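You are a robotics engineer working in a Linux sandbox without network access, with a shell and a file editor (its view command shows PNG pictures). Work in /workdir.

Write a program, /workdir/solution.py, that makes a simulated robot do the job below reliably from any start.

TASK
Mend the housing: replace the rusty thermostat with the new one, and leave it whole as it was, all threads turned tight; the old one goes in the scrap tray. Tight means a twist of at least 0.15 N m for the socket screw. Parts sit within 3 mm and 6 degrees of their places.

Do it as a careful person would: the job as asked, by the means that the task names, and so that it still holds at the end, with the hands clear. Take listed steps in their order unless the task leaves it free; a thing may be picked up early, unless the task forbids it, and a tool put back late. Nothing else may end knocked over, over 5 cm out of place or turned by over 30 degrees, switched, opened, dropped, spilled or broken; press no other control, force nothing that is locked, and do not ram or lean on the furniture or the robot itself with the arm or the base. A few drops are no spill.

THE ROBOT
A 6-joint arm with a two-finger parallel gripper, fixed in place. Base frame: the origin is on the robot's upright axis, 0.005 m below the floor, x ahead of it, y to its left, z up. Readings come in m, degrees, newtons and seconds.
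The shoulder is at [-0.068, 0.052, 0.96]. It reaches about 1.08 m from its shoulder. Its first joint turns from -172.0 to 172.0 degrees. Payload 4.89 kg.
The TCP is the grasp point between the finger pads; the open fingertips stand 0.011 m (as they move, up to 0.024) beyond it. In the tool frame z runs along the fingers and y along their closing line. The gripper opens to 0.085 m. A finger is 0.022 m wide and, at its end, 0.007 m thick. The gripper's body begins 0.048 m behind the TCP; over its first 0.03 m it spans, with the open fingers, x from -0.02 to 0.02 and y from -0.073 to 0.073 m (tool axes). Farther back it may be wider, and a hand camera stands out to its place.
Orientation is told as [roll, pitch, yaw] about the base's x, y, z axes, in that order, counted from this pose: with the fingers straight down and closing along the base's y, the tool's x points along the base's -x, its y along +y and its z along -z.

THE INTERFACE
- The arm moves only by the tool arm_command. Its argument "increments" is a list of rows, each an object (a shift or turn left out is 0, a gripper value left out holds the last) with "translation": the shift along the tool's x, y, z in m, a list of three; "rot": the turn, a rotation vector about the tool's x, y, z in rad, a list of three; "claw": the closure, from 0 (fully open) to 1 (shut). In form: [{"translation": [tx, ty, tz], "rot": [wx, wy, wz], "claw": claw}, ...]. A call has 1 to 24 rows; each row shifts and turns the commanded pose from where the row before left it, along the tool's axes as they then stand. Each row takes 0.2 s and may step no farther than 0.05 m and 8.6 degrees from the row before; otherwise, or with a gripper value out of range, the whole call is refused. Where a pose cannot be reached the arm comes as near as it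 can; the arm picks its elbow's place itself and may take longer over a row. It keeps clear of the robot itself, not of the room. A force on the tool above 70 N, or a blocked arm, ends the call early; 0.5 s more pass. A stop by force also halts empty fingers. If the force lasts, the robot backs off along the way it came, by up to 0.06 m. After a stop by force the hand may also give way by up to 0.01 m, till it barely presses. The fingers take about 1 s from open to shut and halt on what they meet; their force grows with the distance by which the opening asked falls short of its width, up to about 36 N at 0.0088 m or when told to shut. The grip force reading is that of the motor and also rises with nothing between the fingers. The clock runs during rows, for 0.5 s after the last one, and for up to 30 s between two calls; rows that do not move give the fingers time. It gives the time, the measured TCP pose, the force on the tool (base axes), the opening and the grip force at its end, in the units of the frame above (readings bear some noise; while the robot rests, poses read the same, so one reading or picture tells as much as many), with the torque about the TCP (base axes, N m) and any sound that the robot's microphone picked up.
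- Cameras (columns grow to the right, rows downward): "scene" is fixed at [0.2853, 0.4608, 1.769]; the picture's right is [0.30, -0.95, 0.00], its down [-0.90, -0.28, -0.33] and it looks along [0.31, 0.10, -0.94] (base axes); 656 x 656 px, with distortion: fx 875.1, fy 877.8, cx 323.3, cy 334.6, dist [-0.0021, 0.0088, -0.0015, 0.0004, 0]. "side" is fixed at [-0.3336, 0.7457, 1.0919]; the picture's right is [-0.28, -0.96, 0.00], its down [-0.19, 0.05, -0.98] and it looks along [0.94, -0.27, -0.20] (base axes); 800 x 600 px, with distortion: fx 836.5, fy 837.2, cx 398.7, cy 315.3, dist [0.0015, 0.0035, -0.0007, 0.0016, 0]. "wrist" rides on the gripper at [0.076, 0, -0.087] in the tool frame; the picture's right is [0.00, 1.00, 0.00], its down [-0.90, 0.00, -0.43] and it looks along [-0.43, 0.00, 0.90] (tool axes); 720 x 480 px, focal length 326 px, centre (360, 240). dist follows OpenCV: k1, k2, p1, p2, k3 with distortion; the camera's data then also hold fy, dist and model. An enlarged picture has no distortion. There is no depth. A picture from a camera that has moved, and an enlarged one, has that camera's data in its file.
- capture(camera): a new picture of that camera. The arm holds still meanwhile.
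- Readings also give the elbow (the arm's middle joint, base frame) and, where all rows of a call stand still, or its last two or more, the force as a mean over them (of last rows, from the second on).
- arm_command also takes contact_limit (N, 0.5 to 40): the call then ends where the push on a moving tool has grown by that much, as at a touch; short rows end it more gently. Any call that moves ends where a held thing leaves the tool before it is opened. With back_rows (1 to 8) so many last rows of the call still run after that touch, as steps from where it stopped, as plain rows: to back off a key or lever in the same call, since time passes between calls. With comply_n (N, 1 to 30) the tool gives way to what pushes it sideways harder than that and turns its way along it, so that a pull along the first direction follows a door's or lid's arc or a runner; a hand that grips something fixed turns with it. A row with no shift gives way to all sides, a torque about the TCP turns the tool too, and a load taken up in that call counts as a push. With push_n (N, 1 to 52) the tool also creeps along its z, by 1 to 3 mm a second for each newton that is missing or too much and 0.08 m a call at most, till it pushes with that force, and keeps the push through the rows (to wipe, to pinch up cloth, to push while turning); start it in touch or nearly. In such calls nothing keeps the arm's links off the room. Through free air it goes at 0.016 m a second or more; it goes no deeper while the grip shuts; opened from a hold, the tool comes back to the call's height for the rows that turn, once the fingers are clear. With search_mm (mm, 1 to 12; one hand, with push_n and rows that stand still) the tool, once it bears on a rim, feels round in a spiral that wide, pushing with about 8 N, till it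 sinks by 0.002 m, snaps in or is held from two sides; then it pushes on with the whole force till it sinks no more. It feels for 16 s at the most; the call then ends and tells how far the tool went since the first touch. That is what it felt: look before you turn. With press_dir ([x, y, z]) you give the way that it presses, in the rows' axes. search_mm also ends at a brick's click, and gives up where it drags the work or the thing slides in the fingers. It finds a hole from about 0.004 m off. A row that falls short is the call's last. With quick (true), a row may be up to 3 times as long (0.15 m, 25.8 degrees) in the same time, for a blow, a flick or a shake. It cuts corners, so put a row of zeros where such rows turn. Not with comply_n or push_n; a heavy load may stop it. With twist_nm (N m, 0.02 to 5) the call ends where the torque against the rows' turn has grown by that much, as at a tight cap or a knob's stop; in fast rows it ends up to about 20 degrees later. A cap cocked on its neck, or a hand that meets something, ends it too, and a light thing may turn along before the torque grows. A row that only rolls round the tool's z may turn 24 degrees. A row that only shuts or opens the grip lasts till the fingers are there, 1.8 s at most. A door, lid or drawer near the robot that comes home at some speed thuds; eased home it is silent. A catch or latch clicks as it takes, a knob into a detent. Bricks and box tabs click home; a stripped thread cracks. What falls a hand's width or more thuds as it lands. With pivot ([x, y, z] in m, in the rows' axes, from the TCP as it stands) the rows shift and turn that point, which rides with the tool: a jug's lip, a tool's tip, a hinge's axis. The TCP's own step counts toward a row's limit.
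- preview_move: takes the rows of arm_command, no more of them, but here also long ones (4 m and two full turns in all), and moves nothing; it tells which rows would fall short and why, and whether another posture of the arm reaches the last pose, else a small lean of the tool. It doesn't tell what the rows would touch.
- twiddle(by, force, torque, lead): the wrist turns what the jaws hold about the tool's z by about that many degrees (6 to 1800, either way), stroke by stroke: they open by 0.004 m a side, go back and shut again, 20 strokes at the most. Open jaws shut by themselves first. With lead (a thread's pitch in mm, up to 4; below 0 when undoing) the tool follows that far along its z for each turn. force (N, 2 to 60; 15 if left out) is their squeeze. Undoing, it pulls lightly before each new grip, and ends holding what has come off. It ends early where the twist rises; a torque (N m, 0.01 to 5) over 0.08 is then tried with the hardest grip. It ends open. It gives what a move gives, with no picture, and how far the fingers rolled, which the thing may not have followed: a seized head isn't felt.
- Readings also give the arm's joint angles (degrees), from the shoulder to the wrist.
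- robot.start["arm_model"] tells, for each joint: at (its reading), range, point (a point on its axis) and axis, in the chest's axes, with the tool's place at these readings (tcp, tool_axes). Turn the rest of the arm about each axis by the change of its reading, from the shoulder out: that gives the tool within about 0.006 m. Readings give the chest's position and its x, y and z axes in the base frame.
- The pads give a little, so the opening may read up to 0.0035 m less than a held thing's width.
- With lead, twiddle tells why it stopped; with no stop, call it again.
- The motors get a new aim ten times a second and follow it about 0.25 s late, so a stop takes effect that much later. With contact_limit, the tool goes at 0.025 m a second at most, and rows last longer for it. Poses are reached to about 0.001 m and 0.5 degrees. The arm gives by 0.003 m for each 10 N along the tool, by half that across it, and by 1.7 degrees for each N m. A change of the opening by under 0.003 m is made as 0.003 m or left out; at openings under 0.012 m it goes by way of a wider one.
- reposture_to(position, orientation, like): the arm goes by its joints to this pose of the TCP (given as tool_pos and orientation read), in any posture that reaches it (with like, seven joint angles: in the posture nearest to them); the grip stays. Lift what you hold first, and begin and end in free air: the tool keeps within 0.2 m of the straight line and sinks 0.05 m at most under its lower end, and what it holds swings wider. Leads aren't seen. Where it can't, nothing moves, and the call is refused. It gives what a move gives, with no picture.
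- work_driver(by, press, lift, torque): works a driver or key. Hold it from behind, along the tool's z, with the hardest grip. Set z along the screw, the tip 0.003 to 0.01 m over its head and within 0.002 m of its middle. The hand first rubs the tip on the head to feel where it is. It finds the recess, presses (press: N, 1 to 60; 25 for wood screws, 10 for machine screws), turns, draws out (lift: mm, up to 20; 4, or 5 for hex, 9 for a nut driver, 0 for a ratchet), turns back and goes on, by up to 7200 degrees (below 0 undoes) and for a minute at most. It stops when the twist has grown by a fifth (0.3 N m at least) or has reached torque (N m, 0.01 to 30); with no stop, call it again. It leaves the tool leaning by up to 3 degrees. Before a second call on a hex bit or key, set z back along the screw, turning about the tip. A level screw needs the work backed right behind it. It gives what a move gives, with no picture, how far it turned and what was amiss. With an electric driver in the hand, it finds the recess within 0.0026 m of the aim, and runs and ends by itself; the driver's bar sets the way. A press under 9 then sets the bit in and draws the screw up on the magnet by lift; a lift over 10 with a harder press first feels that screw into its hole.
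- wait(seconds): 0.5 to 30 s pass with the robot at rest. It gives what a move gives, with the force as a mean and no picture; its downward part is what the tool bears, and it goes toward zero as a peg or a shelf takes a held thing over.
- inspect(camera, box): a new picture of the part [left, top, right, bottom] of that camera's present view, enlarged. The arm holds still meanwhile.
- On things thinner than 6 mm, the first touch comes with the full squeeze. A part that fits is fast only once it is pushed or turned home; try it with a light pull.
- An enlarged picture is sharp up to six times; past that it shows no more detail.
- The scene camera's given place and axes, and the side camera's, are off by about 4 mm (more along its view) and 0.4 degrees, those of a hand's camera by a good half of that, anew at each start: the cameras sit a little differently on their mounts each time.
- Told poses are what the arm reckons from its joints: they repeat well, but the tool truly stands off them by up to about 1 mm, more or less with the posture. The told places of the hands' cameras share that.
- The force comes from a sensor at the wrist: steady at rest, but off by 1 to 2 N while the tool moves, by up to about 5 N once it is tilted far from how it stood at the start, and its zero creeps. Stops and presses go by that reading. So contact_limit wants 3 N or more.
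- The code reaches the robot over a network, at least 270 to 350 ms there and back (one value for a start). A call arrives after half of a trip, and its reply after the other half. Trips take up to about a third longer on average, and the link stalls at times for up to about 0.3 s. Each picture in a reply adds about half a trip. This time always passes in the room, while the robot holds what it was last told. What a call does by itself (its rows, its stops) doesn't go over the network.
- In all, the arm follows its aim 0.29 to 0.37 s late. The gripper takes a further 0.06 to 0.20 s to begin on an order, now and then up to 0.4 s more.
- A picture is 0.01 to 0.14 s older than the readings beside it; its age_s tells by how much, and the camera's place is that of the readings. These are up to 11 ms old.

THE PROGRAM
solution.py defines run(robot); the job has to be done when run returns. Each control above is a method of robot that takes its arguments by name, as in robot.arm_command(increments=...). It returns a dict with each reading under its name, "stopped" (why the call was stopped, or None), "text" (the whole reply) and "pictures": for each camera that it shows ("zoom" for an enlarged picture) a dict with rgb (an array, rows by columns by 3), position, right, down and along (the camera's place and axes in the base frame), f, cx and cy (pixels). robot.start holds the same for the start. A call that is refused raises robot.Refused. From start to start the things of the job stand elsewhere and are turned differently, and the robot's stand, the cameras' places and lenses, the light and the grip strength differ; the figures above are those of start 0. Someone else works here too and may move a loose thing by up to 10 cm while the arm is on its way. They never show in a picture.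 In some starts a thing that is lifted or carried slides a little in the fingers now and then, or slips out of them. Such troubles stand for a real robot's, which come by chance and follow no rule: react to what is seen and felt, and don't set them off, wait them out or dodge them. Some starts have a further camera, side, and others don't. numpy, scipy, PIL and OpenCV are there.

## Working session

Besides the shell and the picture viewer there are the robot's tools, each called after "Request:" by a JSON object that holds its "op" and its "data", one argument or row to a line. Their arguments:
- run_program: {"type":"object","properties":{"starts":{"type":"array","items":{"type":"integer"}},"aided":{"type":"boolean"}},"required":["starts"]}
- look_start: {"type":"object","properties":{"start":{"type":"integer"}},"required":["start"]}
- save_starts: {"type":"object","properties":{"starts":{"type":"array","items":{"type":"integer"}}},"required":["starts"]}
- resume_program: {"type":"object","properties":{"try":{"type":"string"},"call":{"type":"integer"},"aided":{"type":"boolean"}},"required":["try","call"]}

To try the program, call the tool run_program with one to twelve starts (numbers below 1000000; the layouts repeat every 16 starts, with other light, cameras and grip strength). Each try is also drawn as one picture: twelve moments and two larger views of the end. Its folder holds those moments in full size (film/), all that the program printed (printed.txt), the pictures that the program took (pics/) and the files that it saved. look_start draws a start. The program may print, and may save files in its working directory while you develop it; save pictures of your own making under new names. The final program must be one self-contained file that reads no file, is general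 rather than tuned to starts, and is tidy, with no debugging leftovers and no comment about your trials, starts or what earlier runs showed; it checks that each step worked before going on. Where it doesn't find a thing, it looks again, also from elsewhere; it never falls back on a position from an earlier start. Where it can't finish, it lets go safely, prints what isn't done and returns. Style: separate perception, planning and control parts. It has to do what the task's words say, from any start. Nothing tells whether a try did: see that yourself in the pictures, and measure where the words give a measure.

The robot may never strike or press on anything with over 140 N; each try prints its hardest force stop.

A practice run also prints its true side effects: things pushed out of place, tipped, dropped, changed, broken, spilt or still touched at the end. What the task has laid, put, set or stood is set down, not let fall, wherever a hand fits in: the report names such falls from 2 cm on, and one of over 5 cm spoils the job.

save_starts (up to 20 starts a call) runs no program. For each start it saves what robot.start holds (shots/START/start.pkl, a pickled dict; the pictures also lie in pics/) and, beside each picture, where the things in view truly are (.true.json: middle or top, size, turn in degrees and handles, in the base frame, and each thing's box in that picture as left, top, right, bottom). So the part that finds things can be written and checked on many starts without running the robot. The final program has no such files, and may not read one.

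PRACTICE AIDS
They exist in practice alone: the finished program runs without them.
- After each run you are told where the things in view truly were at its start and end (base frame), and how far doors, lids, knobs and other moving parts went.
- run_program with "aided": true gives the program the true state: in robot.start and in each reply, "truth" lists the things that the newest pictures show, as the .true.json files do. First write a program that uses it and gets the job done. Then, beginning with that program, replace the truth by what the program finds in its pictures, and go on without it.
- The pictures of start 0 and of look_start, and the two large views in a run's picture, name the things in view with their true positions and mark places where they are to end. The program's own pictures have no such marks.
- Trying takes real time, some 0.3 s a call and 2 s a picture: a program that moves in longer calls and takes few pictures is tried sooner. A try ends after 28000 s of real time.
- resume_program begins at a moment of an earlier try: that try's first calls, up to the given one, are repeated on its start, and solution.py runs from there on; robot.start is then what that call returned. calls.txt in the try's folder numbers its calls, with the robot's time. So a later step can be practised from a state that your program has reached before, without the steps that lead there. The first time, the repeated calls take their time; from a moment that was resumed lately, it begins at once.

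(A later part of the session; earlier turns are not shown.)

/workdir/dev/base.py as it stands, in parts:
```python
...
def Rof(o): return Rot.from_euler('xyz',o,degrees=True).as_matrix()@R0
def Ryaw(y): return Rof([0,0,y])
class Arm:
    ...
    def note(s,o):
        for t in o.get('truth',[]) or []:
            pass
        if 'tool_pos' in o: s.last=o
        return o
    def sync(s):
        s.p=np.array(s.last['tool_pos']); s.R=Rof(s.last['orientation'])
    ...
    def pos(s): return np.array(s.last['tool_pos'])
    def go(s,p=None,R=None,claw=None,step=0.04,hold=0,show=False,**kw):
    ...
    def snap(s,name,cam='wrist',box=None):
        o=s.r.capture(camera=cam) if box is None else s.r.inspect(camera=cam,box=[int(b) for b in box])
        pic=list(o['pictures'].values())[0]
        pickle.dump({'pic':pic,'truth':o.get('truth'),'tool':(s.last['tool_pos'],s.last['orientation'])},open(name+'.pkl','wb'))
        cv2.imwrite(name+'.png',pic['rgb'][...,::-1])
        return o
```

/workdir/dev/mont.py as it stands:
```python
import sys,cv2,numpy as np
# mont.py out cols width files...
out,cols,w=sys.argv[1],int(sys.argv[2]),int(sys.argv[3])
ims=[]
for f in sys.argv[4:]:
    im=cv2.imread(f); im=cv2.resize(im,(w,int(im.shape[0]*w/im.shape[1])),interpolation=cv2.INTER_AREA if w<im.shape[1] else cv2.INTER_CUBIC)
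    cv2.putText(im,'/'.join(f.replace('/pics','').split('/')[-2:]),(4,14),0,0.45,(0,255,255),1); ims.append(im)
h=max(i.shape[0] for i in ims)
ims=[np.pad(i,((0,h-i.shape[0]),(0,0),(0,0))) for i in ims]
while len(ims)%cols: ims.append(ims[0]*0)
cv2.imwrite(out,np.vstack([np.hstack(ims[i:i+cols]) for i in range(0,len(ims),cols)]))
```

View /workdir/pics/a.png

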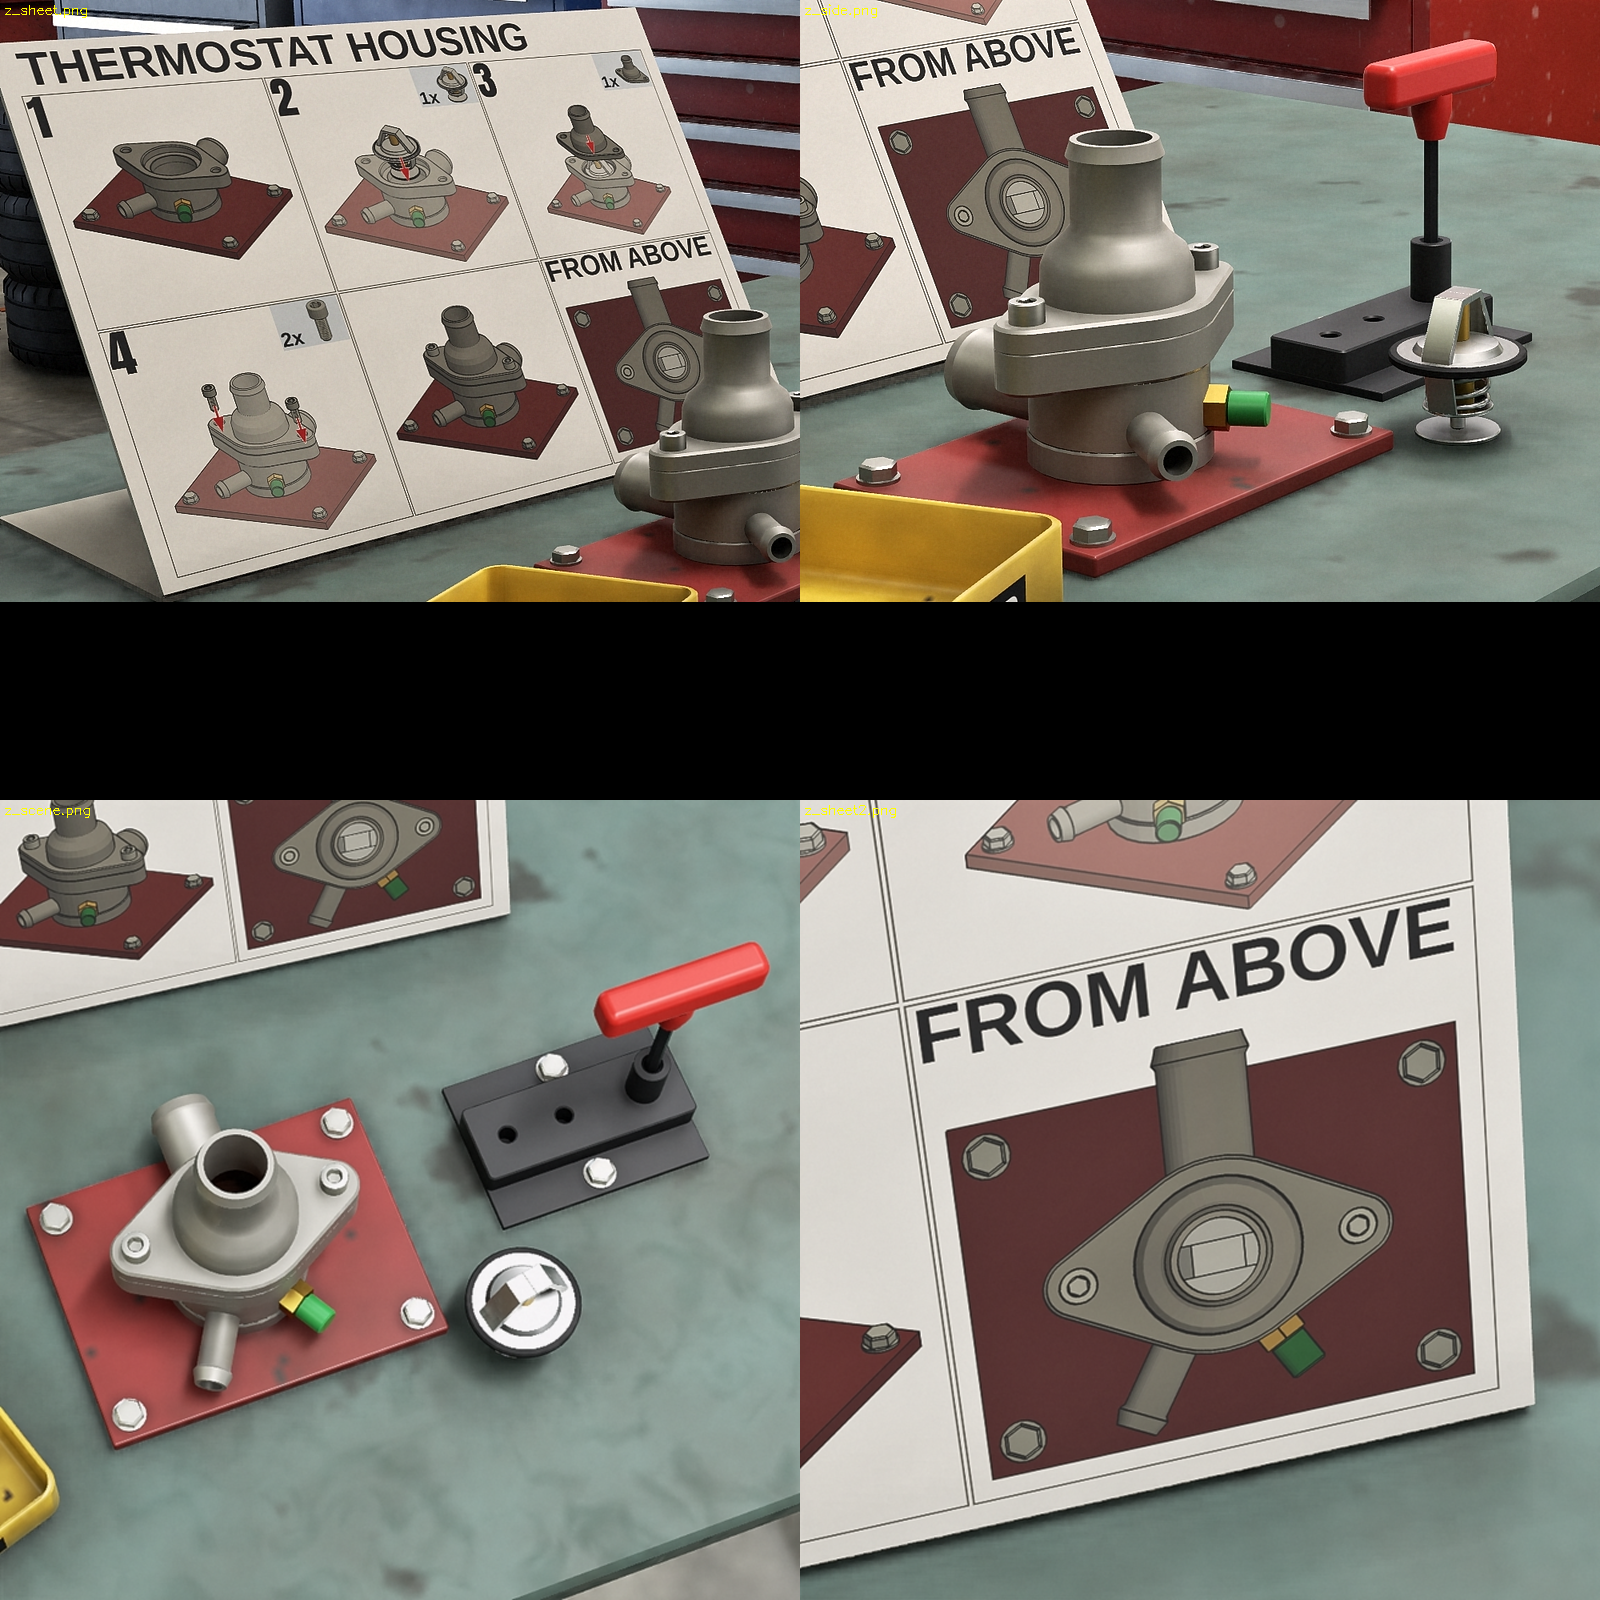

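View /workdir/pics/b.png

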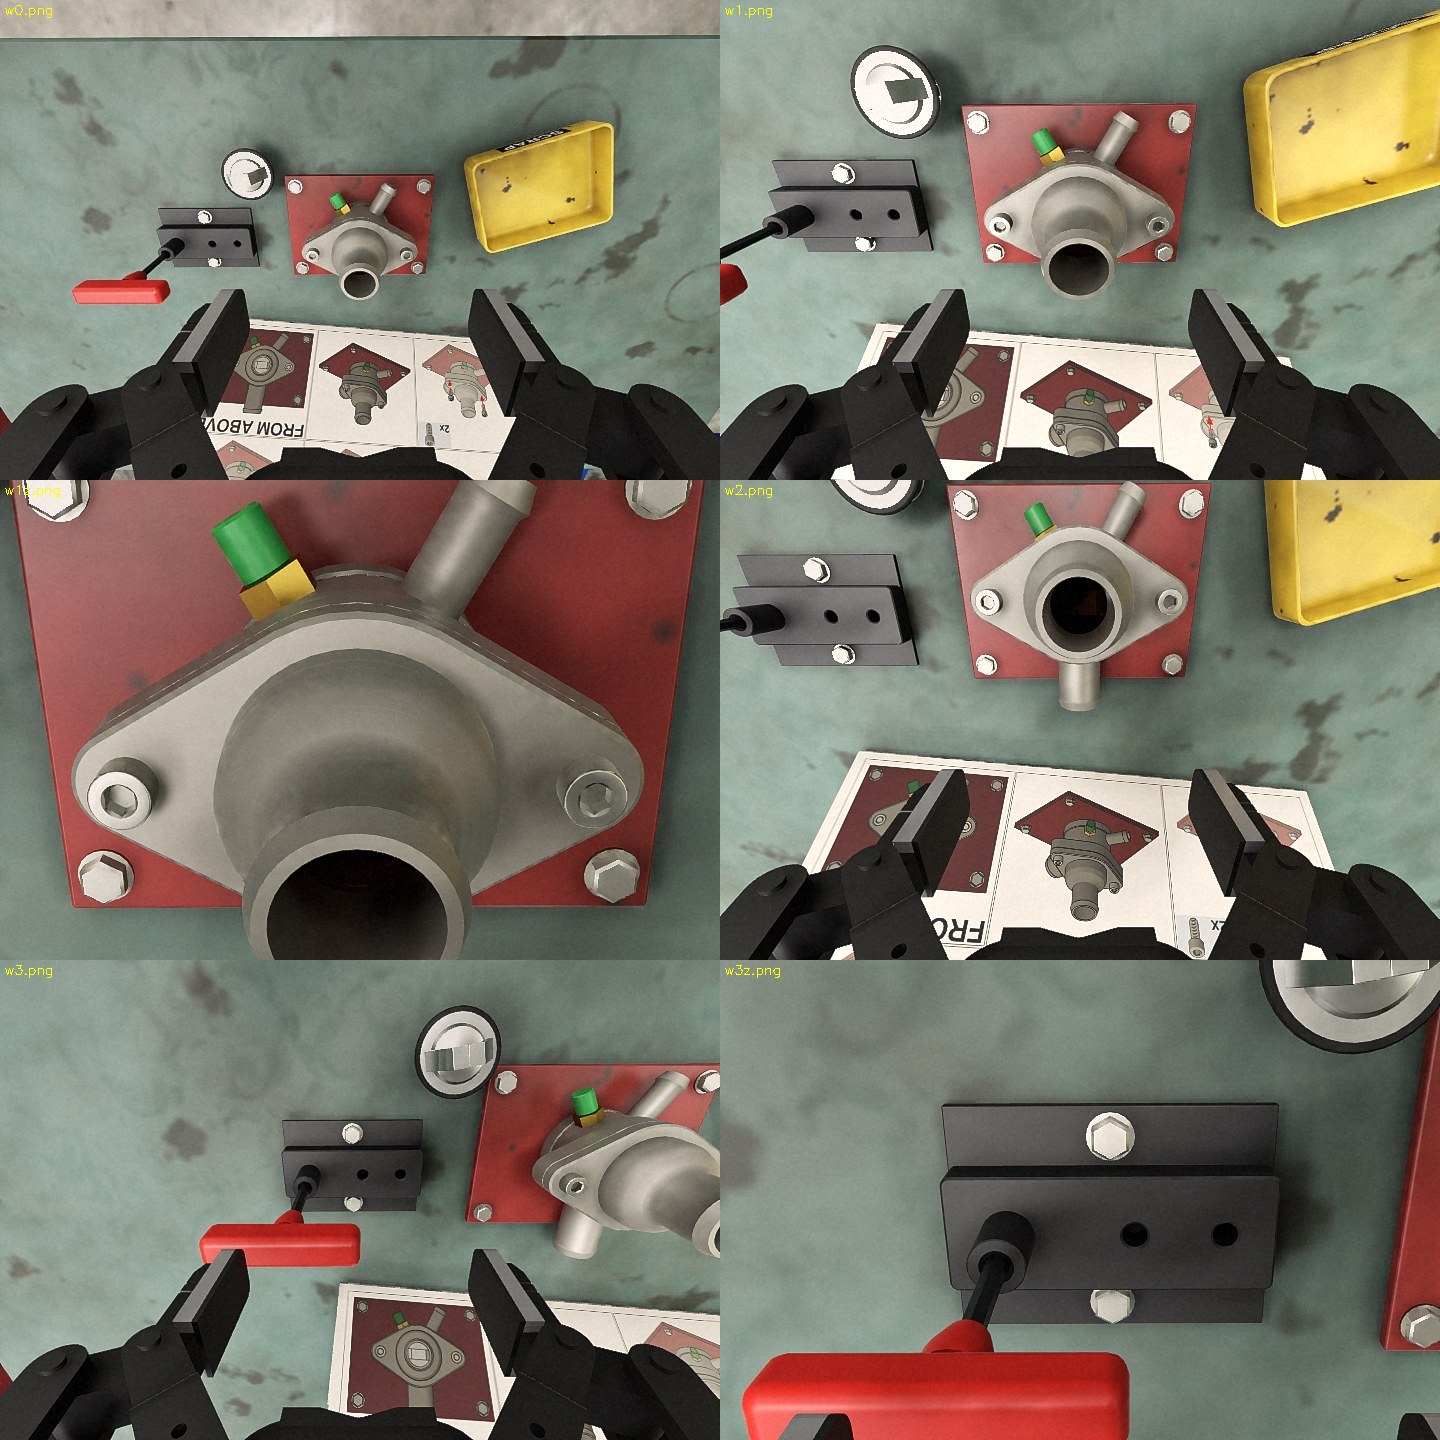

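View /workdir/pics/c.png

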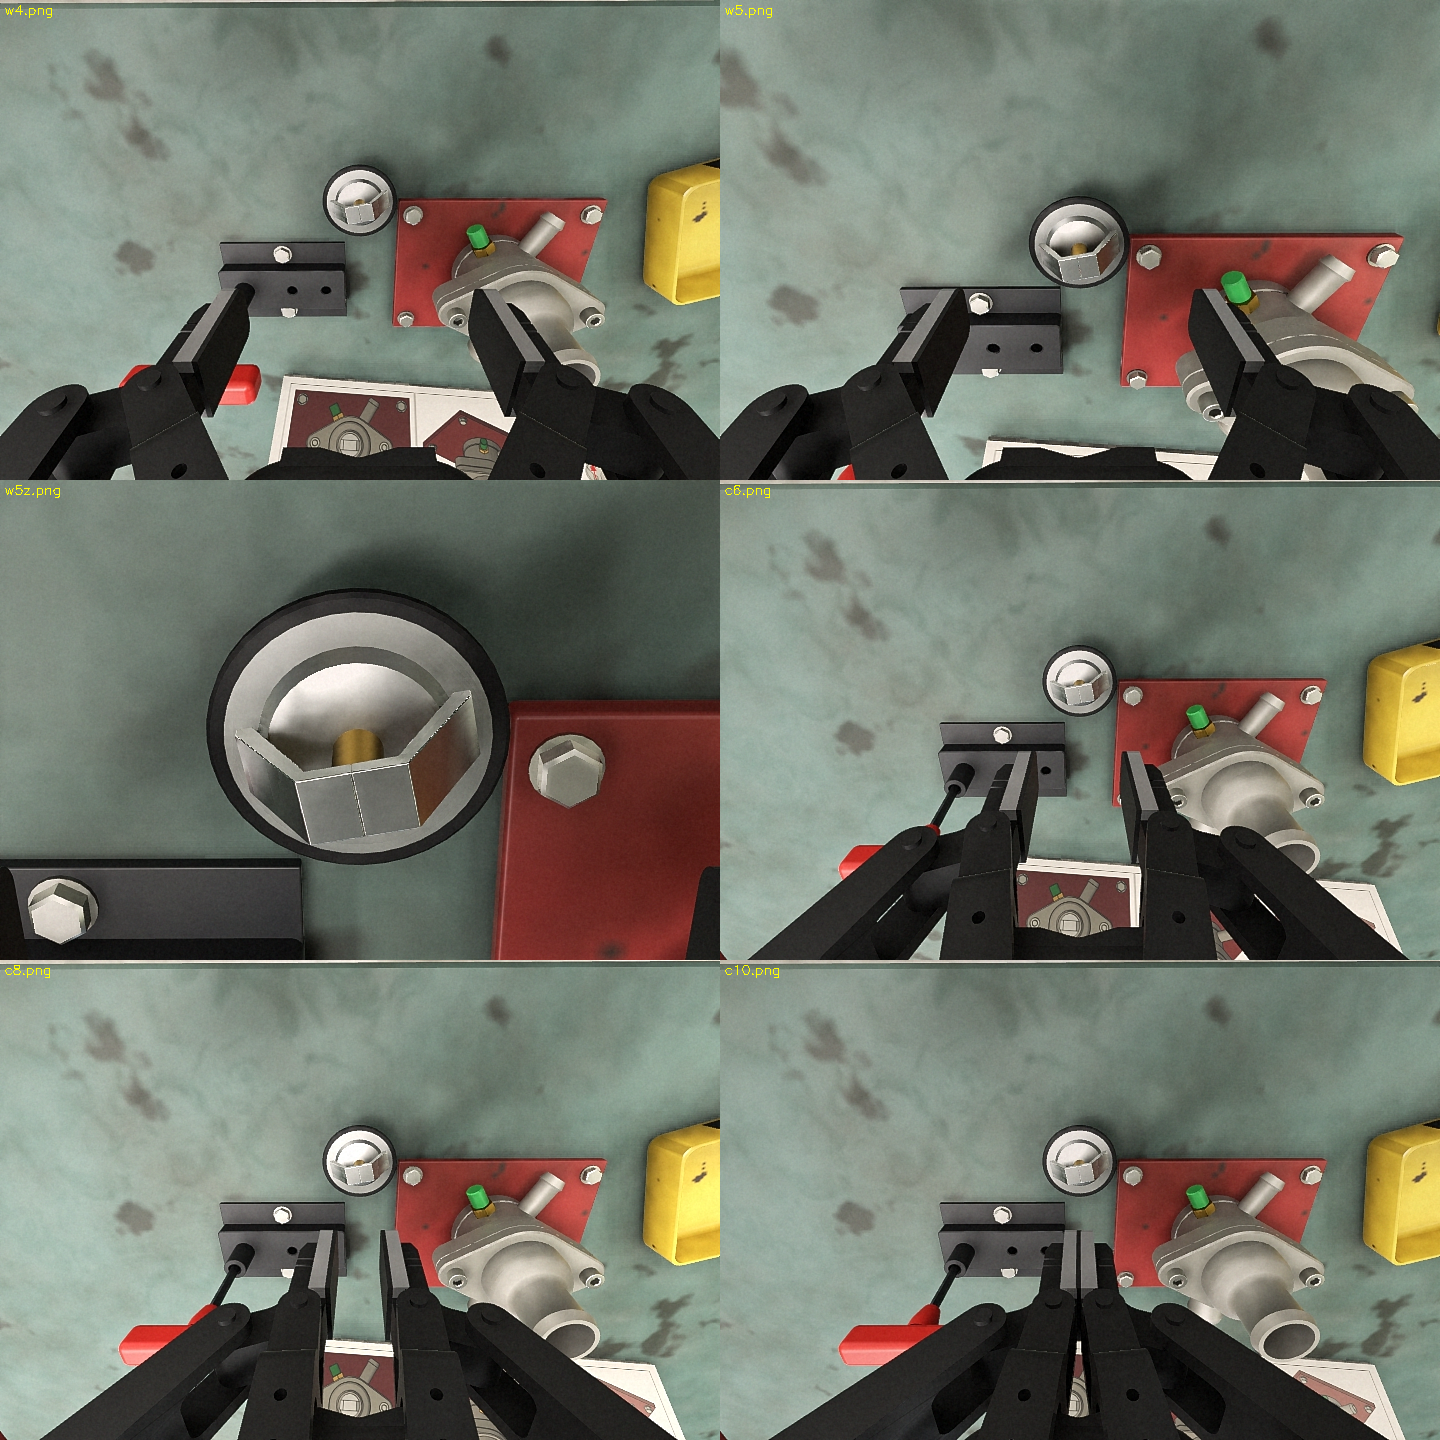

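```bash
cd /workdir; cat >> dev/base.py <<'E'
    def fine(s,p,R=None,**kw):
        p=np.array(p,float); R=s.R if R is None else R
        o=s.go(p,R,**kw)
        for i in range(2):
            e=s.pos-p; Rm=Rof(s.last['orientation'])
            if np.linalg.norm(e)<0.00025 and np.degrees(Rot.from_matrix(Rm.T@R).magnitude())<0.2: break
            s.sync(); o=s.go(p,R)
        return o
    def call(s,name,**kw):
        o=s.note(getattr(s.r,name)(**kw)); print('>>',name,kw); print('\n'.join(l for l in o['text'].split('\n') if not l.startswith(('chest','elbow')))); s.sync(); return o
    def tell(s,cam='side',name=None,box=None):
        o=s.snap(name or 'tmp',cam,box)
        for t in o.get('truth',[]): print('   ',t['name'],t.get('centre'),t.get('yaw'),t.get('tilt'),t.get('foot_top_z'))
def claw(w): return float(np.clip(1-w/0.0852,0,1))
H=np.array([0.6603,0.5827,0.745]); yaw=-52
ex=np.array([np.cos(np.radians(yaw)),np.sin(np.radians(yaw)),0]);ey=np.array([-ex[1],ex[0],0]);ez=np.array([0,0,1.])
K=np.array([0.807,0.419,0.745])
S=[H-0.048*ex,H+0.048*ex]
E
cat dev/base.py > solution.py; cat >> solution.py <<'E'
def run(robot):
    a=Arm(robot)
    a.go(K+ez*0.2,Ryaw(yaw),claw=claw(0.04))
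    a.fine(K+ez*0.16)
    a.snap('k0')
    a.fine(K+ez*0.125)
    a.go(claw=1,show=True)
    a.snap('k1'); a.tell('side','s1',[220,220,480,440])
    a.go(K+ez*0.26)
    a.snap('k2'); a.snap('k2z',box=[300,160,420,280])
    a.go(S[1]+ez*0.26,Ryaw(yaw+90))
    L=0.125-0.018
    a.fine(S[1]+ez*(0.079+L+0.006))
    a.snap('k3'); a.snap('k3z',box=[300,160,420,280]);a.tell('side','s2',[220,220,480,440])
    a.call('work_driver',by=-720,press=10,lift=5)
    a.snap('k4z',box=[300,160,420,280]);a.tell('side','s3',[220,220,480,440])
E
```

```text
(no output)
```

Request:
{"op": "run_program", "data": {
  "starts": [0],
  "aided": true
}}

```text
start 0: the program ran to its end; ended at 87 s after 24 calls; force stops 0; side effects: th key is still touched; picture: runs/003_start0/film.png
truly, at the start (base frame, m): new thermostat middle [0.675, 0.446, 0.773], turned -41.0 degrees; water outlet middle [0.66, 0.583, 0.839], turned -52.0 degrees; socket screw middle [0.631, 0.62, 0.81], turned -52.0 degrees; socket screw middle [0.69, 0.545, 0.81], turned -52.0 degrees; rusty thermostat middle [0.66, 0.583, 0.797], turned -52.0 degrees; scrap top [0.498, 0.706, 0.749], turned -34.0 degrees
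truly, at the end (base frame, m): new thermostat middle [0.675, 0.446, 0.773], turned -41.0 degrees; water outlet middle [0.66, 0.583, 0.839], turned -52.0 degrees; socket screw middle [0.631, 0.62, 0.81], turned -52.0 degrees; socket screw middle [0.69, 0.545, 0.812], turned -164.0 degrees; rusty thermostat middle [0.66, 0.583, 0.797], turned -52.0 degrees; scrap top [0.498, 0.706, 0.749], turned -34.0 degrees; hex key middle [0.691, 0.545, 0.883], turned 167.0 degrees; leaflet middle [0.86, 0.737, 0.878], turned -58.0 degrees; scrap tray middle [0.498, 0.706, 0.762], turned -34.0 degrees
 new thermostat [0.675, 0.446, 0.773] -41.0 0 [0.745, 0.802]
    water outlet [0.66, 0.583, 0.839] -52.0 0 [0.803, 0.875]
    socket screw [0.631, 0.62, 0.81] -52.0 0 [0.796, 0.824]
    socket screw [0.69, 0.545, 0.81] -52.0 0 [0.796, 0.824]
    rusty thermostat [0.66, 0.583, 0.797] -52.0 0 [0.769, 0.826]
    scrap None -34.0 None None
    hex key [0.807, 0.419, 0.818] -52.0 0 [0.763, 0.873]
    leaflet [0.86, 0.737, 0.878] -58.0 0 [0.745, 1.01]
    scrap tray [0.498, 0.706, 0.762] -34.0 0 [0.745, 0.78]
go [0.807 0.419 1.005] err [ 0.  -0.9 -0.6] [0.2, 0.2, -52.0] F [-0.3, 0.6, -0.5] T [-0.1, -0.04, -0.01] w 0.018 35.6 t 17.5 None []
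go [0.6899 0.5449 1.005 ] err [ 0.6 -0.5  0.2] [0.1, 0.1, 38.0] F [-0.3, 0.2, 0.1] T [-0.04, -0.04, 0.0] w 0.018 35.7 t 22.1 None []
go [0.6899 0.5449 0.937 ] err [ 0.3 -0.6  0.5] [0.1, 0.1, 37.9] F [0.1, 0.3, -0.1] T [-0.04, 0.02, 0.01] w 0.018 35.7 t 23.6 None []
go [0.6899 0.5449 0.937 ] err [0.  0.2 0. ] [-0.1, -0.4, 37.9] F [0.3, 0.8, -0.5] T [-0.12, 0.04, -0.01] w 0.018 35.7 t 24.9 None []
go [0.6899 0.5449 0.937 ] err [ 0.1  0.2 -0.5] [0.1, 0.1, 37.9] F [0.3, 0.2, 0.2] T [-0.02, 0.04, 0.01] w 0.018 36.4 t 26.1 None []
    new thermostat [0.675, 0.446, 0.773] -41.0 0 [0.745, 0.802]
    water outlet [0.66, 0.583, 0.839] -52.0 0 [0.803, 0.875]
    socket screw [0.631, 0.62, 0.81] -52.0 0 [0.796, 0.824]
    socket screw [0.69, 0.545, 0.81] -52.0 0 [0.796, 0.824]
    rusty thermostat [0.66, 0.583, 0.797] -52.0 0 [0.769, 0.826]
    scrap None -34.0 None None
    hex key [0.69, 0.545, 0.884] 38.0 0 [0.829, 0.939]
    leaflet [0.86, 0.737, 0.878] -58.0 0 [0.745, 1.01]
    scrap tray [0.498, 0.706, 0.762] -34.0 0 [0.745, 0.78]
>> work_driver {'by': -720, 'press': 10, 'lift': 5}
time_s: 85.3
tool_pos: [0.6906, 0.5448, 0.9356]
orientation: [0.2, -0.5, 166.8]
force: [-0.4, 0.0, 0.4]
ft_torque: [-0.03, -0.07, -0.01]
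gripper_width: 0.018
gripper_force: 36.0
joint angles: [31.5, 52.0, 0.0, 44.3, 95.8, 89.8, -135.3]
turned: -544.0
    new thermostat [0.675, 0.446, 0.773] -41.0 0 [0.745, 0.802]
    water outlet [0.66, 0.583, 0.839] -52.0 0 [0.803, 0.875]
    socket screw [0.631, 0.62, 0.81] -52.0 0 [0.796, 0.824]
    socket screw [0.69, 0.545, 0.812] -164.0 0 [0.798, 0.826]
    rusty thermostat [0.66, 0.583, 0.797] -52.0 0 [0.769, 0.826]
    scrap None -34.0 None None
    hex key [0.691, 0.545, 0.883] 167.0 1 [0.828, 0.939]
    leaflet [0.86, 0.737, 0.878] -58.0 0 [0.745, 1.01]
    scrap tray [0.498, 0.706, 0.762] -34.0 0 [0.745, 0.78]
```

```bash
cd /workdir; cd runs/003_start0; head -30 printed.txt | cut -c1-170; cat calls.txt | cut -c1-150; python3 ../../dev/mont.py ../../pics/a.png 3 560 k0.png k1.png s1.png k2.png k2z.png k3z.png s2.png k4z.png s3.png
```

```text
go [0.807 0.419 0.945] err [-0.1 -0.6 -0.3] [-0.2, 0.0, -52.1] F [-0.4, 0.1, 1.0] T [-0.05, -0.08, 0.0] w 0.0404 0.2 t 4.5 None []
go [0.807 0.419 0.905] err [-0.1 -0.6 -0.9] [-0.2, -0.1, -52.0] F [0.0, 0.3, 0.6] T [-0.04, 0.01, 0.01] w 0.0404 0.0 t 5.9 None []
go [0.807 0.419 0.905] err [-0.5  0.3  0.1] [-0.2, -0.1, -52.0] F [0.3, 0.2, 0.4] T [-0.04, 0.04, 0.0] w 0.0404 0.0 t 7.2 None []
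go [0.807 0.419 0.905] err [ 0.5 -0.2  0.1] [0.4, 0.2, -52.0] F [0.2, -0.3, 0.5] T [0.01, 0.03, 0.0] w 0.0404 0.1 t 8.3 None []
go [0.807 0.419 0.87 ] err [ 0.6 -0.2  0.2] [0.4, 0.2, -52.0] F [-0.5, -0.1, 0.0] T [-0.01, -0.08, 0.01] w 0.0404 0.0 t 10.2 None []
go [0.807 0.419 0.87 ] err [-0.7  0.2 -0.9] [-0.2, -0.1, -52.0] F [0.6, 0.1, 0.6] T [-0.01, 0.09, 0.01] w 0.0404 0.1 t 11.4 None []
go [0.807 0.419 0.87 ] err [ 0.4 -0.2  0.1] [-0.2, -0.1, -52.0] F [-0.4, 0.5, 0.5] T [-0.09, -0.05, 0.0] w 0.0404 0.0 t 12.6 None []
go [0.807 0.419 0.87 ] err [-0.1 -0.3  0.4] [0.3, 0.2, -52.0] F [1.1, 0.2, 0.2] T [-0.07, 0.14, 0.01] w 0.018 35.5 t 14.4 None []
time_s: 14.4
tool_pos: [0.8069, 0.4187, 0.8704]
orientation: [0.3, 0.2, -52.0]
force: [1.1, 0.2, 0.2]
mean force: [0.72, 0.21, 0.43]
ft_torque: [-0.07, 0.14, 0.01]
gripper_width: 0.018
gripper_force: 35.5
joint angles: [20.2, 57.8, 0.0, 43.0, 101.1, 89.7, 72.2]
elbow: [0.395, 0.1311, 1.186]
joints allow a turn about the tool's z of: [100.0, -240.0]
chest position: [-0.0, -0.0001, 0.96]
chest axes: [[1.0, 0.0, 0.0], [0.0, 1.0, 0.0], [0.0, 0.0, 1.0]]
    new thermostat [0.675, 0.446, 0.773] -41.0 0 [0.745, 0.802]
    water outlet [0.66, 0.583, 0.839] -52.0 0 [0.803, 0.875]
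    socket screw [0.631, 0.62, 0.81] -52.0 0 [0.796, 0.824]
    socket screw [0.69, 0.545, 0.81] -52.0 0 [0.796, 0.824]
    rusty thermostat [0.66, 0.583, 0.797] -52.0 0 [0.769, 0.826]
    scrap None -34.0 None None
    hex key [0.807, 0.419, 0.818] -52.0 0 [0.763, 0.873]
    leaflet [0.86, 0.737, 0.878] -58.0 0 [0.745, 1.01]
    scrap tray [0.498, 0.706, 0.762] -34.0 0 [0.745, 0.78]
1 4.5 s arm_command
2 5.9 s arm_command
3 7.2 s arm_command
4 8.3 s arm_command
5 8.8 s capture
6 10.2 s arm_command
7 11.4 s arm_command
8 12.6 s arm_command
9 14.4 s arm_command
10 14.8 s capture
11 15.4 s inspect
12 17.5 s arm_command
13 17.9 s capture
14 18.4 s inspect
15 22.1 s arm_command
16 23.6 s arm_command
17 24.9 s arm_command
18 26.1 s arm_command
19 26.6 s capture
20 27.2 s inspect
21 27.8 s inspect
22 85.3 s work_driver
23 85.7 s inspect
24 86.3 s inspect
```

View /workdir/pics/a.png

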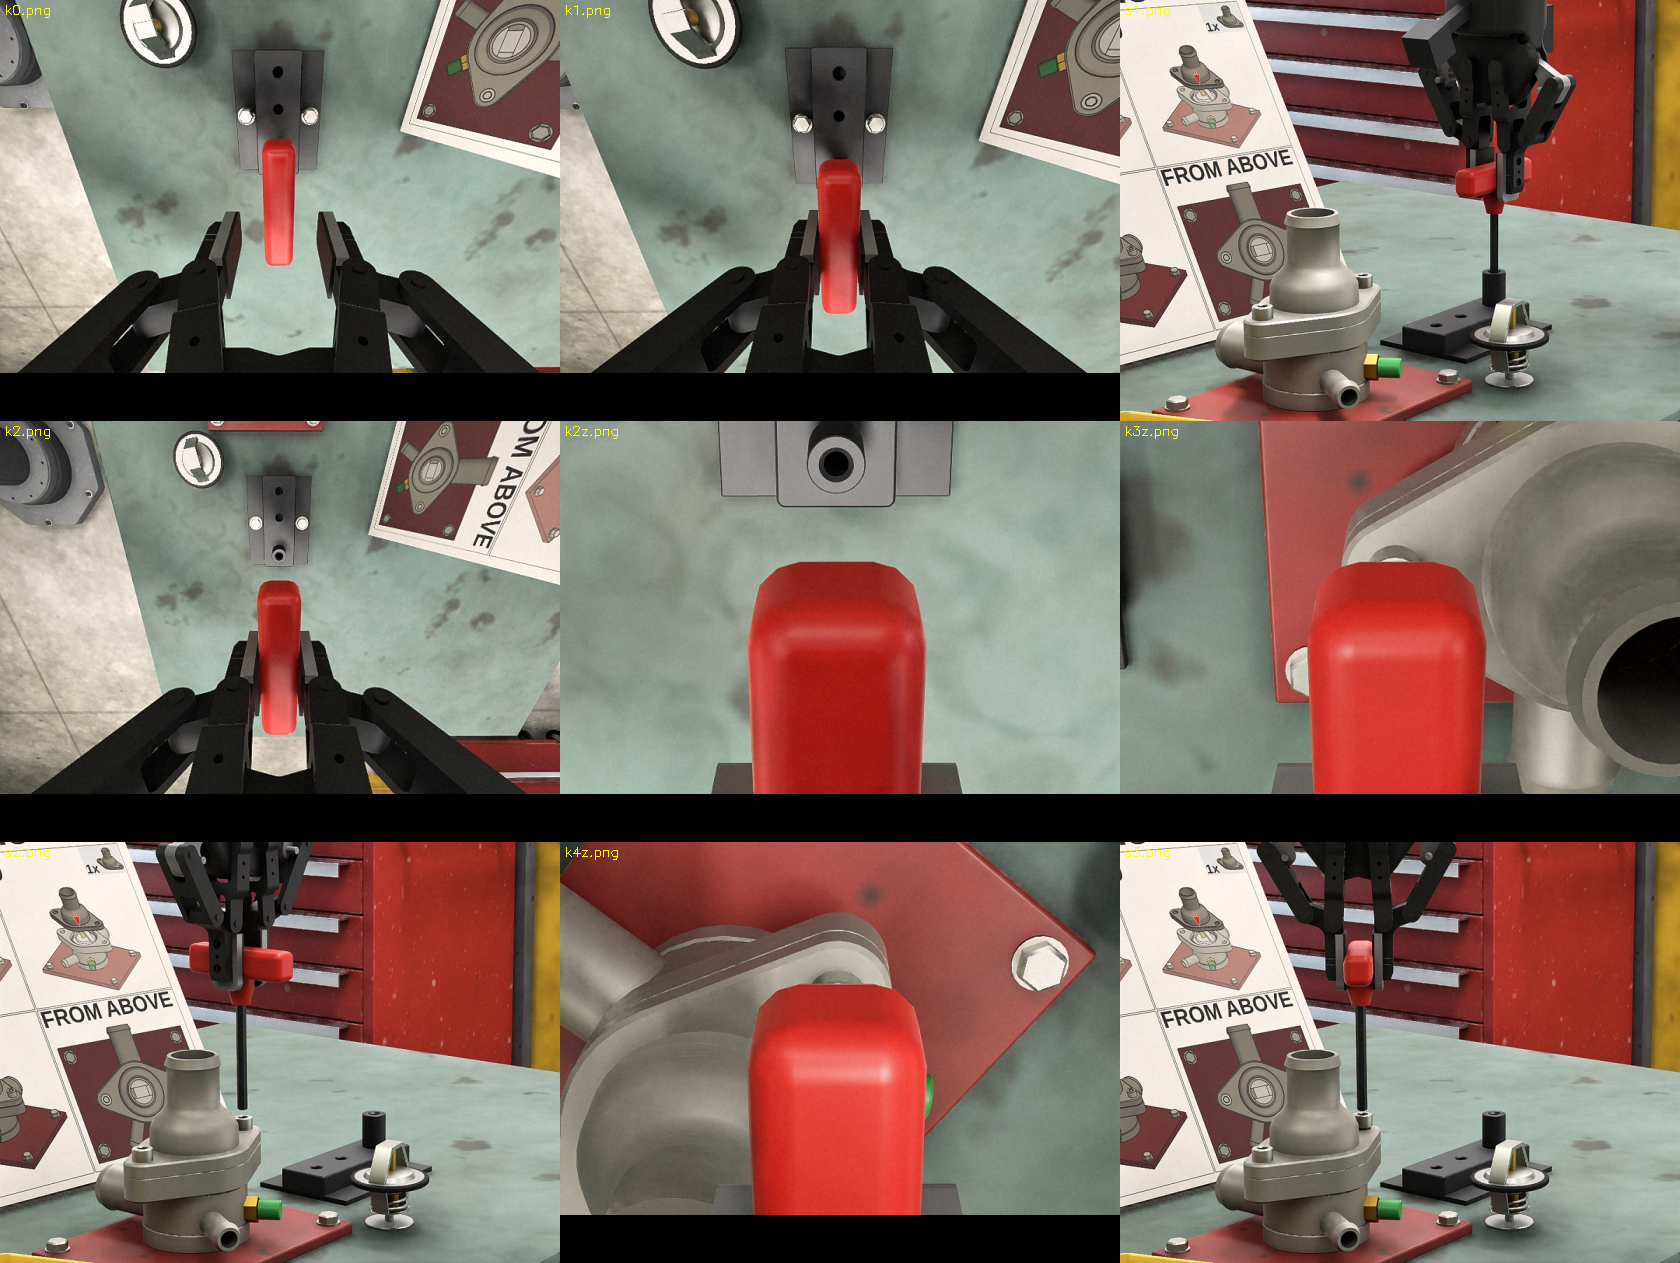

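```bash
cd /workdir; sed -i "s/for t in o.get('truth',\[\]): print/for t in [t for t in o.get('truth',[]) if any(k in t['name'] for k in only)]: print/; s/def tell(s,cam='side',name=None,box=None)/def tell(s,cam='side',name=None,box=None,only=('screw',))/" dev/base.py; cat dev/base.py > solution.py; cat >> solution.py <<'E'
def run(robot):
    a=Arm(robot)
    B=[220,240,440,420]
    a.go(S[0]+ez*0.2,Ryaw(yaw),claw=claw(0.024))
    a.go(S[0]+ez*0.11)
    a.snap('k0',box=[280,160,440,320])
    a.go(S[0]+ez*0.09,contact_limit=4,step=0.001,show=True)
    z=a.pos[2]
    a.go(a.p+ez*0.0015,hold=2)
    a.snap('k1',box=[280,200,440,360]); a.tell('side','s1',B)
    a.call('twiddle',by=-360,force=36,lead=-1.25)
    a.snap('k2',box=[280,200,440,360]); a.tell('side','s2',B)
    a.call('twiddle',by=-1800,force=20,lead=-1.25)
    a.snap('k3',box=[280,200,440,360]); a.tell('side','s3',B)
E
```

```text
(no output)
```

Request:
{"op": "run_program", "data": {
  "starts": [0],
  "aided": true
}}

```text
start 0: the program ran to its end; ended at 96 s after 13 calls; force stops 0; side effects: th outlet is still touched; picture: runs/004_start0/film.png
truly, at the start (base frame, m): new thermostat middle [0.675, 0.446, 0.773], turned -41.0 degrees; water outlet middle [0.66, 0.583, 0.839], turned -52.0 degrees; socket screw middle [0.631, 0.62, 0.81], turned -52.0 degrees; socket screw middle [0.69, 0.545, 0.81], turned -52.0 degrees; rusty thermostat middle [0.66, 0.583, 0.797], turned -52.0 degrees; scrap top [0.498, 0.706, 0.749], turned -34.0 degrees
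truly, at the end (base frame, m): new thermostat middle [0.675, 0.446, 0.773], turned -41.0 degrees; water outlet middle [0.661, 0.583, 0.839], turned -52.0 degrees; socket screw middle [0.631, 0.62, 0.811], turned -78.0 degrees; socket screw middle [0.69, 0.545, 0.81], turned -52.0 degrees; scrap top [0.498, 0.706, 0.749], turned -34.0 degrees; scrap tray middle [0.498, 0.706, 0.762], turned -34.0 degrees; leaflet middle [0.86, 0.737, 0.878], turned -58.0 degrees; hex key middle [0.807, 0.419, 0.818], turned -52.0 degrees
go [0.6307 0.6205 0.945 ] err [ 0.4 -0.5 -1.4] [-0.4, -0.1, -52.1] F [0.8, -0.1, 0.5] T [-0.01, 0.1, 0.01] w 0.0244 0.2 t 3.9 None []
go [0.6307 0.6205 0.855 ] err [ 0.1 -0.6 -0.8] [-0.3, -0.1, -52.0] F [0.0, 0.6, 0.5] T [-0.09, 0.0, 0.01] w 0.0244 0.0 t 5.5 None []
go [0.6307 0.6205 0.835 ] err [ 0.1 -0.4  4.7] [-0.2, -0.1, -52.0] F [-0.6, 0.0, 1.2] T [-0.03, -0.09, 0.01] w 0.0244 0.0 t 10.6 stopped in row 18: the force on the tool changed by as much as was asked; the commanded pose now lies on the row's line, as far along as the tool got []
time_s: 10.6
tool_pos: [0.6308, 0.6201, 0.8397]
orientation: [-0.2, -0.1, -52.0]
force: [-0.6, 0.0, 1.2]
ft_torque: [-0.03, -0.09, 0.01]
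gripper_width: 0.0244
gripper_force: 0.0
joint angles: [38.3, 57.1, 0.0, 49.1, 105.9, 90.1, 90.3]
elbow: [0.336, 0.2261, 1.1909]
joints allow a turn about the tool's z of: [80.0, -260.0]
chest position: [-0.0, -0.0001, 0.96]
chest axes: [[1.0, 0.0, 0.0], [0.0, 1.0, 0.0], [0.0, 0.0, 1.0]]
stopped in row 18: the force on the tool changed by as much as was asked; the commanded pose now lies on the row's line, as far along as the tool got
go [0.6308 0.6201 0.8412] err [ 0.1 -0.1 -0.4] [-0.2, -0.1, -52.0] F [-0.5, -0.1, 0.6] T [-0.01, -0.08, 0.01] w 0.0244 0.0 t 12.2 None []
    socket screw [0.631, 0.62, 0.81] -52.0 0 [0.796, 0.824]
    socket screw [0.69, 0.545, 0.81] -52.0 0 [0.796, 0.824]
>> twiddle {'by': -360, 'force': 36, 'lead': -1.25}
time_s: 79.4
tool_pos: [0.6305, 0.6207, 0.8419]
orientation: [0.0, 0.5, -3.1]
force: [-1.7, 1.9, 0.2]
mean force: [-1.06, 1.09, -0.05]
ft_torque: [-0.01, -0.02, -0.01]
gripper_width: 0.0199
gripper_force: 0.0
joint angles: [38.2, 57.0, 0.0, 48.8, 105.5, 89.6, 41.2]
fingers rolled: -330.0
strokes: 7
    socket screw [0.631, 0.62, 0.811] -82.0 0 [0.797, 0.825]
    socket screw [0.69, 0.545, 0.81] -52.0 0 [0.796, 0.824]
>> twiddle {'by': -1800, 'force': 20, 'lead': -1.25}
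time_s: 94.1
tool_pos: [0.6243, 0.6198, 0.844]
orientation: [0.5, -2.0, 11.3]
force: [-5.5, 3.7, 1.5]
mean force: [-6.21, 2.13, 1.35]
ft_torque: [-0.19, -0.18, -0.14]
gripper_width: 0.0192
gripper_force: 0.0
joint angles: [38.6, 54.8, 0.0, 53.5, 110.3, 90.4, 27.3]
fingers rolled: -12.0
strokes: 2
stopped: it turns too hard, or the strokes slip, at about 1.50 N m
    socket screw [0.631, 0.62, 0.811] -78.0 0 [0.797, 0.825]
    socket screw [0.69, 0.545, 0.81] -52.0 0 [0.796, 0.824]
```

```bash
cd /workdir; cd runs/004_start0; python3 ../../dev/mont.py ../../pics/a.png 3 560 k1.png k2.png k3.png s1.png s2.png s3.png
```

```text
(no output)
```

View /workdir/pics/a.png

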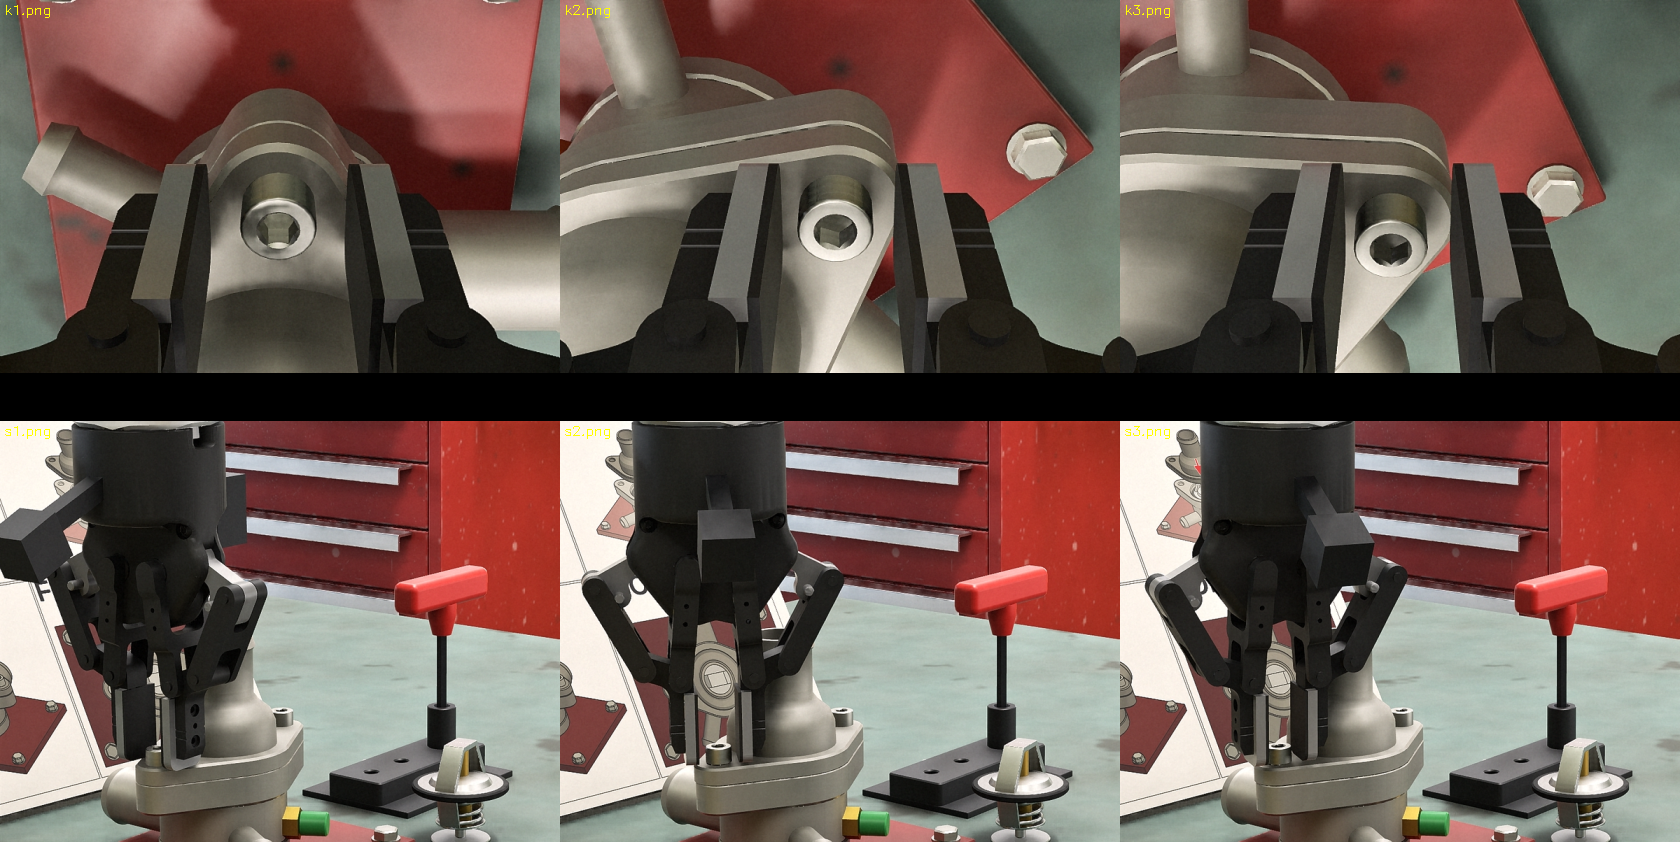

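```bash
cd /workdir; cat >> dev/base.py <<'E'
def roll(deg,dz=0): return {'rot':[0,0,float(np.radians(deg))],'translation':[0,0,float(dz)]}
def rows(a,rs,**kw):
    o=a.note(a.r.arm_command(increments=rs,**kw))
    for r in rs:
        a.p=a.p+a.R@np.array(r.get('translation',[0,0,0])); a.R=a.R@Rot.from_rotvec(r.get('rot',[0,0,0])).as_matrix()
    print('rows',o['tool_pos'],'err',np.round((a.pos-a.p)*1000,1),o['orientation'],'F',o.get('mean force',o['force']),'T',o['ft_torque'],'w',o['gripper_width'],o['gripper_force'],'t',o['time_s'],o['stopped'],[k+':'+str(o[k]) for k in o if 'sound' in k or 'heard' in k])
    if o['stopped']: a.sync()
    return o
Z={'translation':[0,0,0]}
E
cat dev/base.py > solution.py; cat >> solution.py <<'E'
import time
def run(robot):
    a=Arm(robot)
    B=[220,240,440,420]
    a.go(S[0]+ez*0.2,Ryaw(yaw-36),claw=claw(0.02))
    a.go(S[0]+ez*0.11)
    a.go(S[0]+ez*0.0965,step=0.003)
    rows(a,[{'claw':1},Z,Z])
    for i in range(8): rows(a,[roll(-1),Z,Z])
    rows(a,[roll(-16),roll(-24),roll(-24),Z,Z])
    rows(a,[{'claw':claw(0.019)}]+[roll(24,-0.00025/3)]*3)
    a.tell('wrist','s',[280,200,440,360])
    for k in range(18):
        t=time.time()
        rows(a,([{'claw':claw(0.008)}]+[roll(-24,-0.00025/3)]*3+[{'claw':claw(0.019)}]+[roll(24)]*3)*3)
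        print('real',time.time()-t)
        a.tell('wrist','s%d'%k,[280,200,440,360])
E
```

```text
(no output)
```

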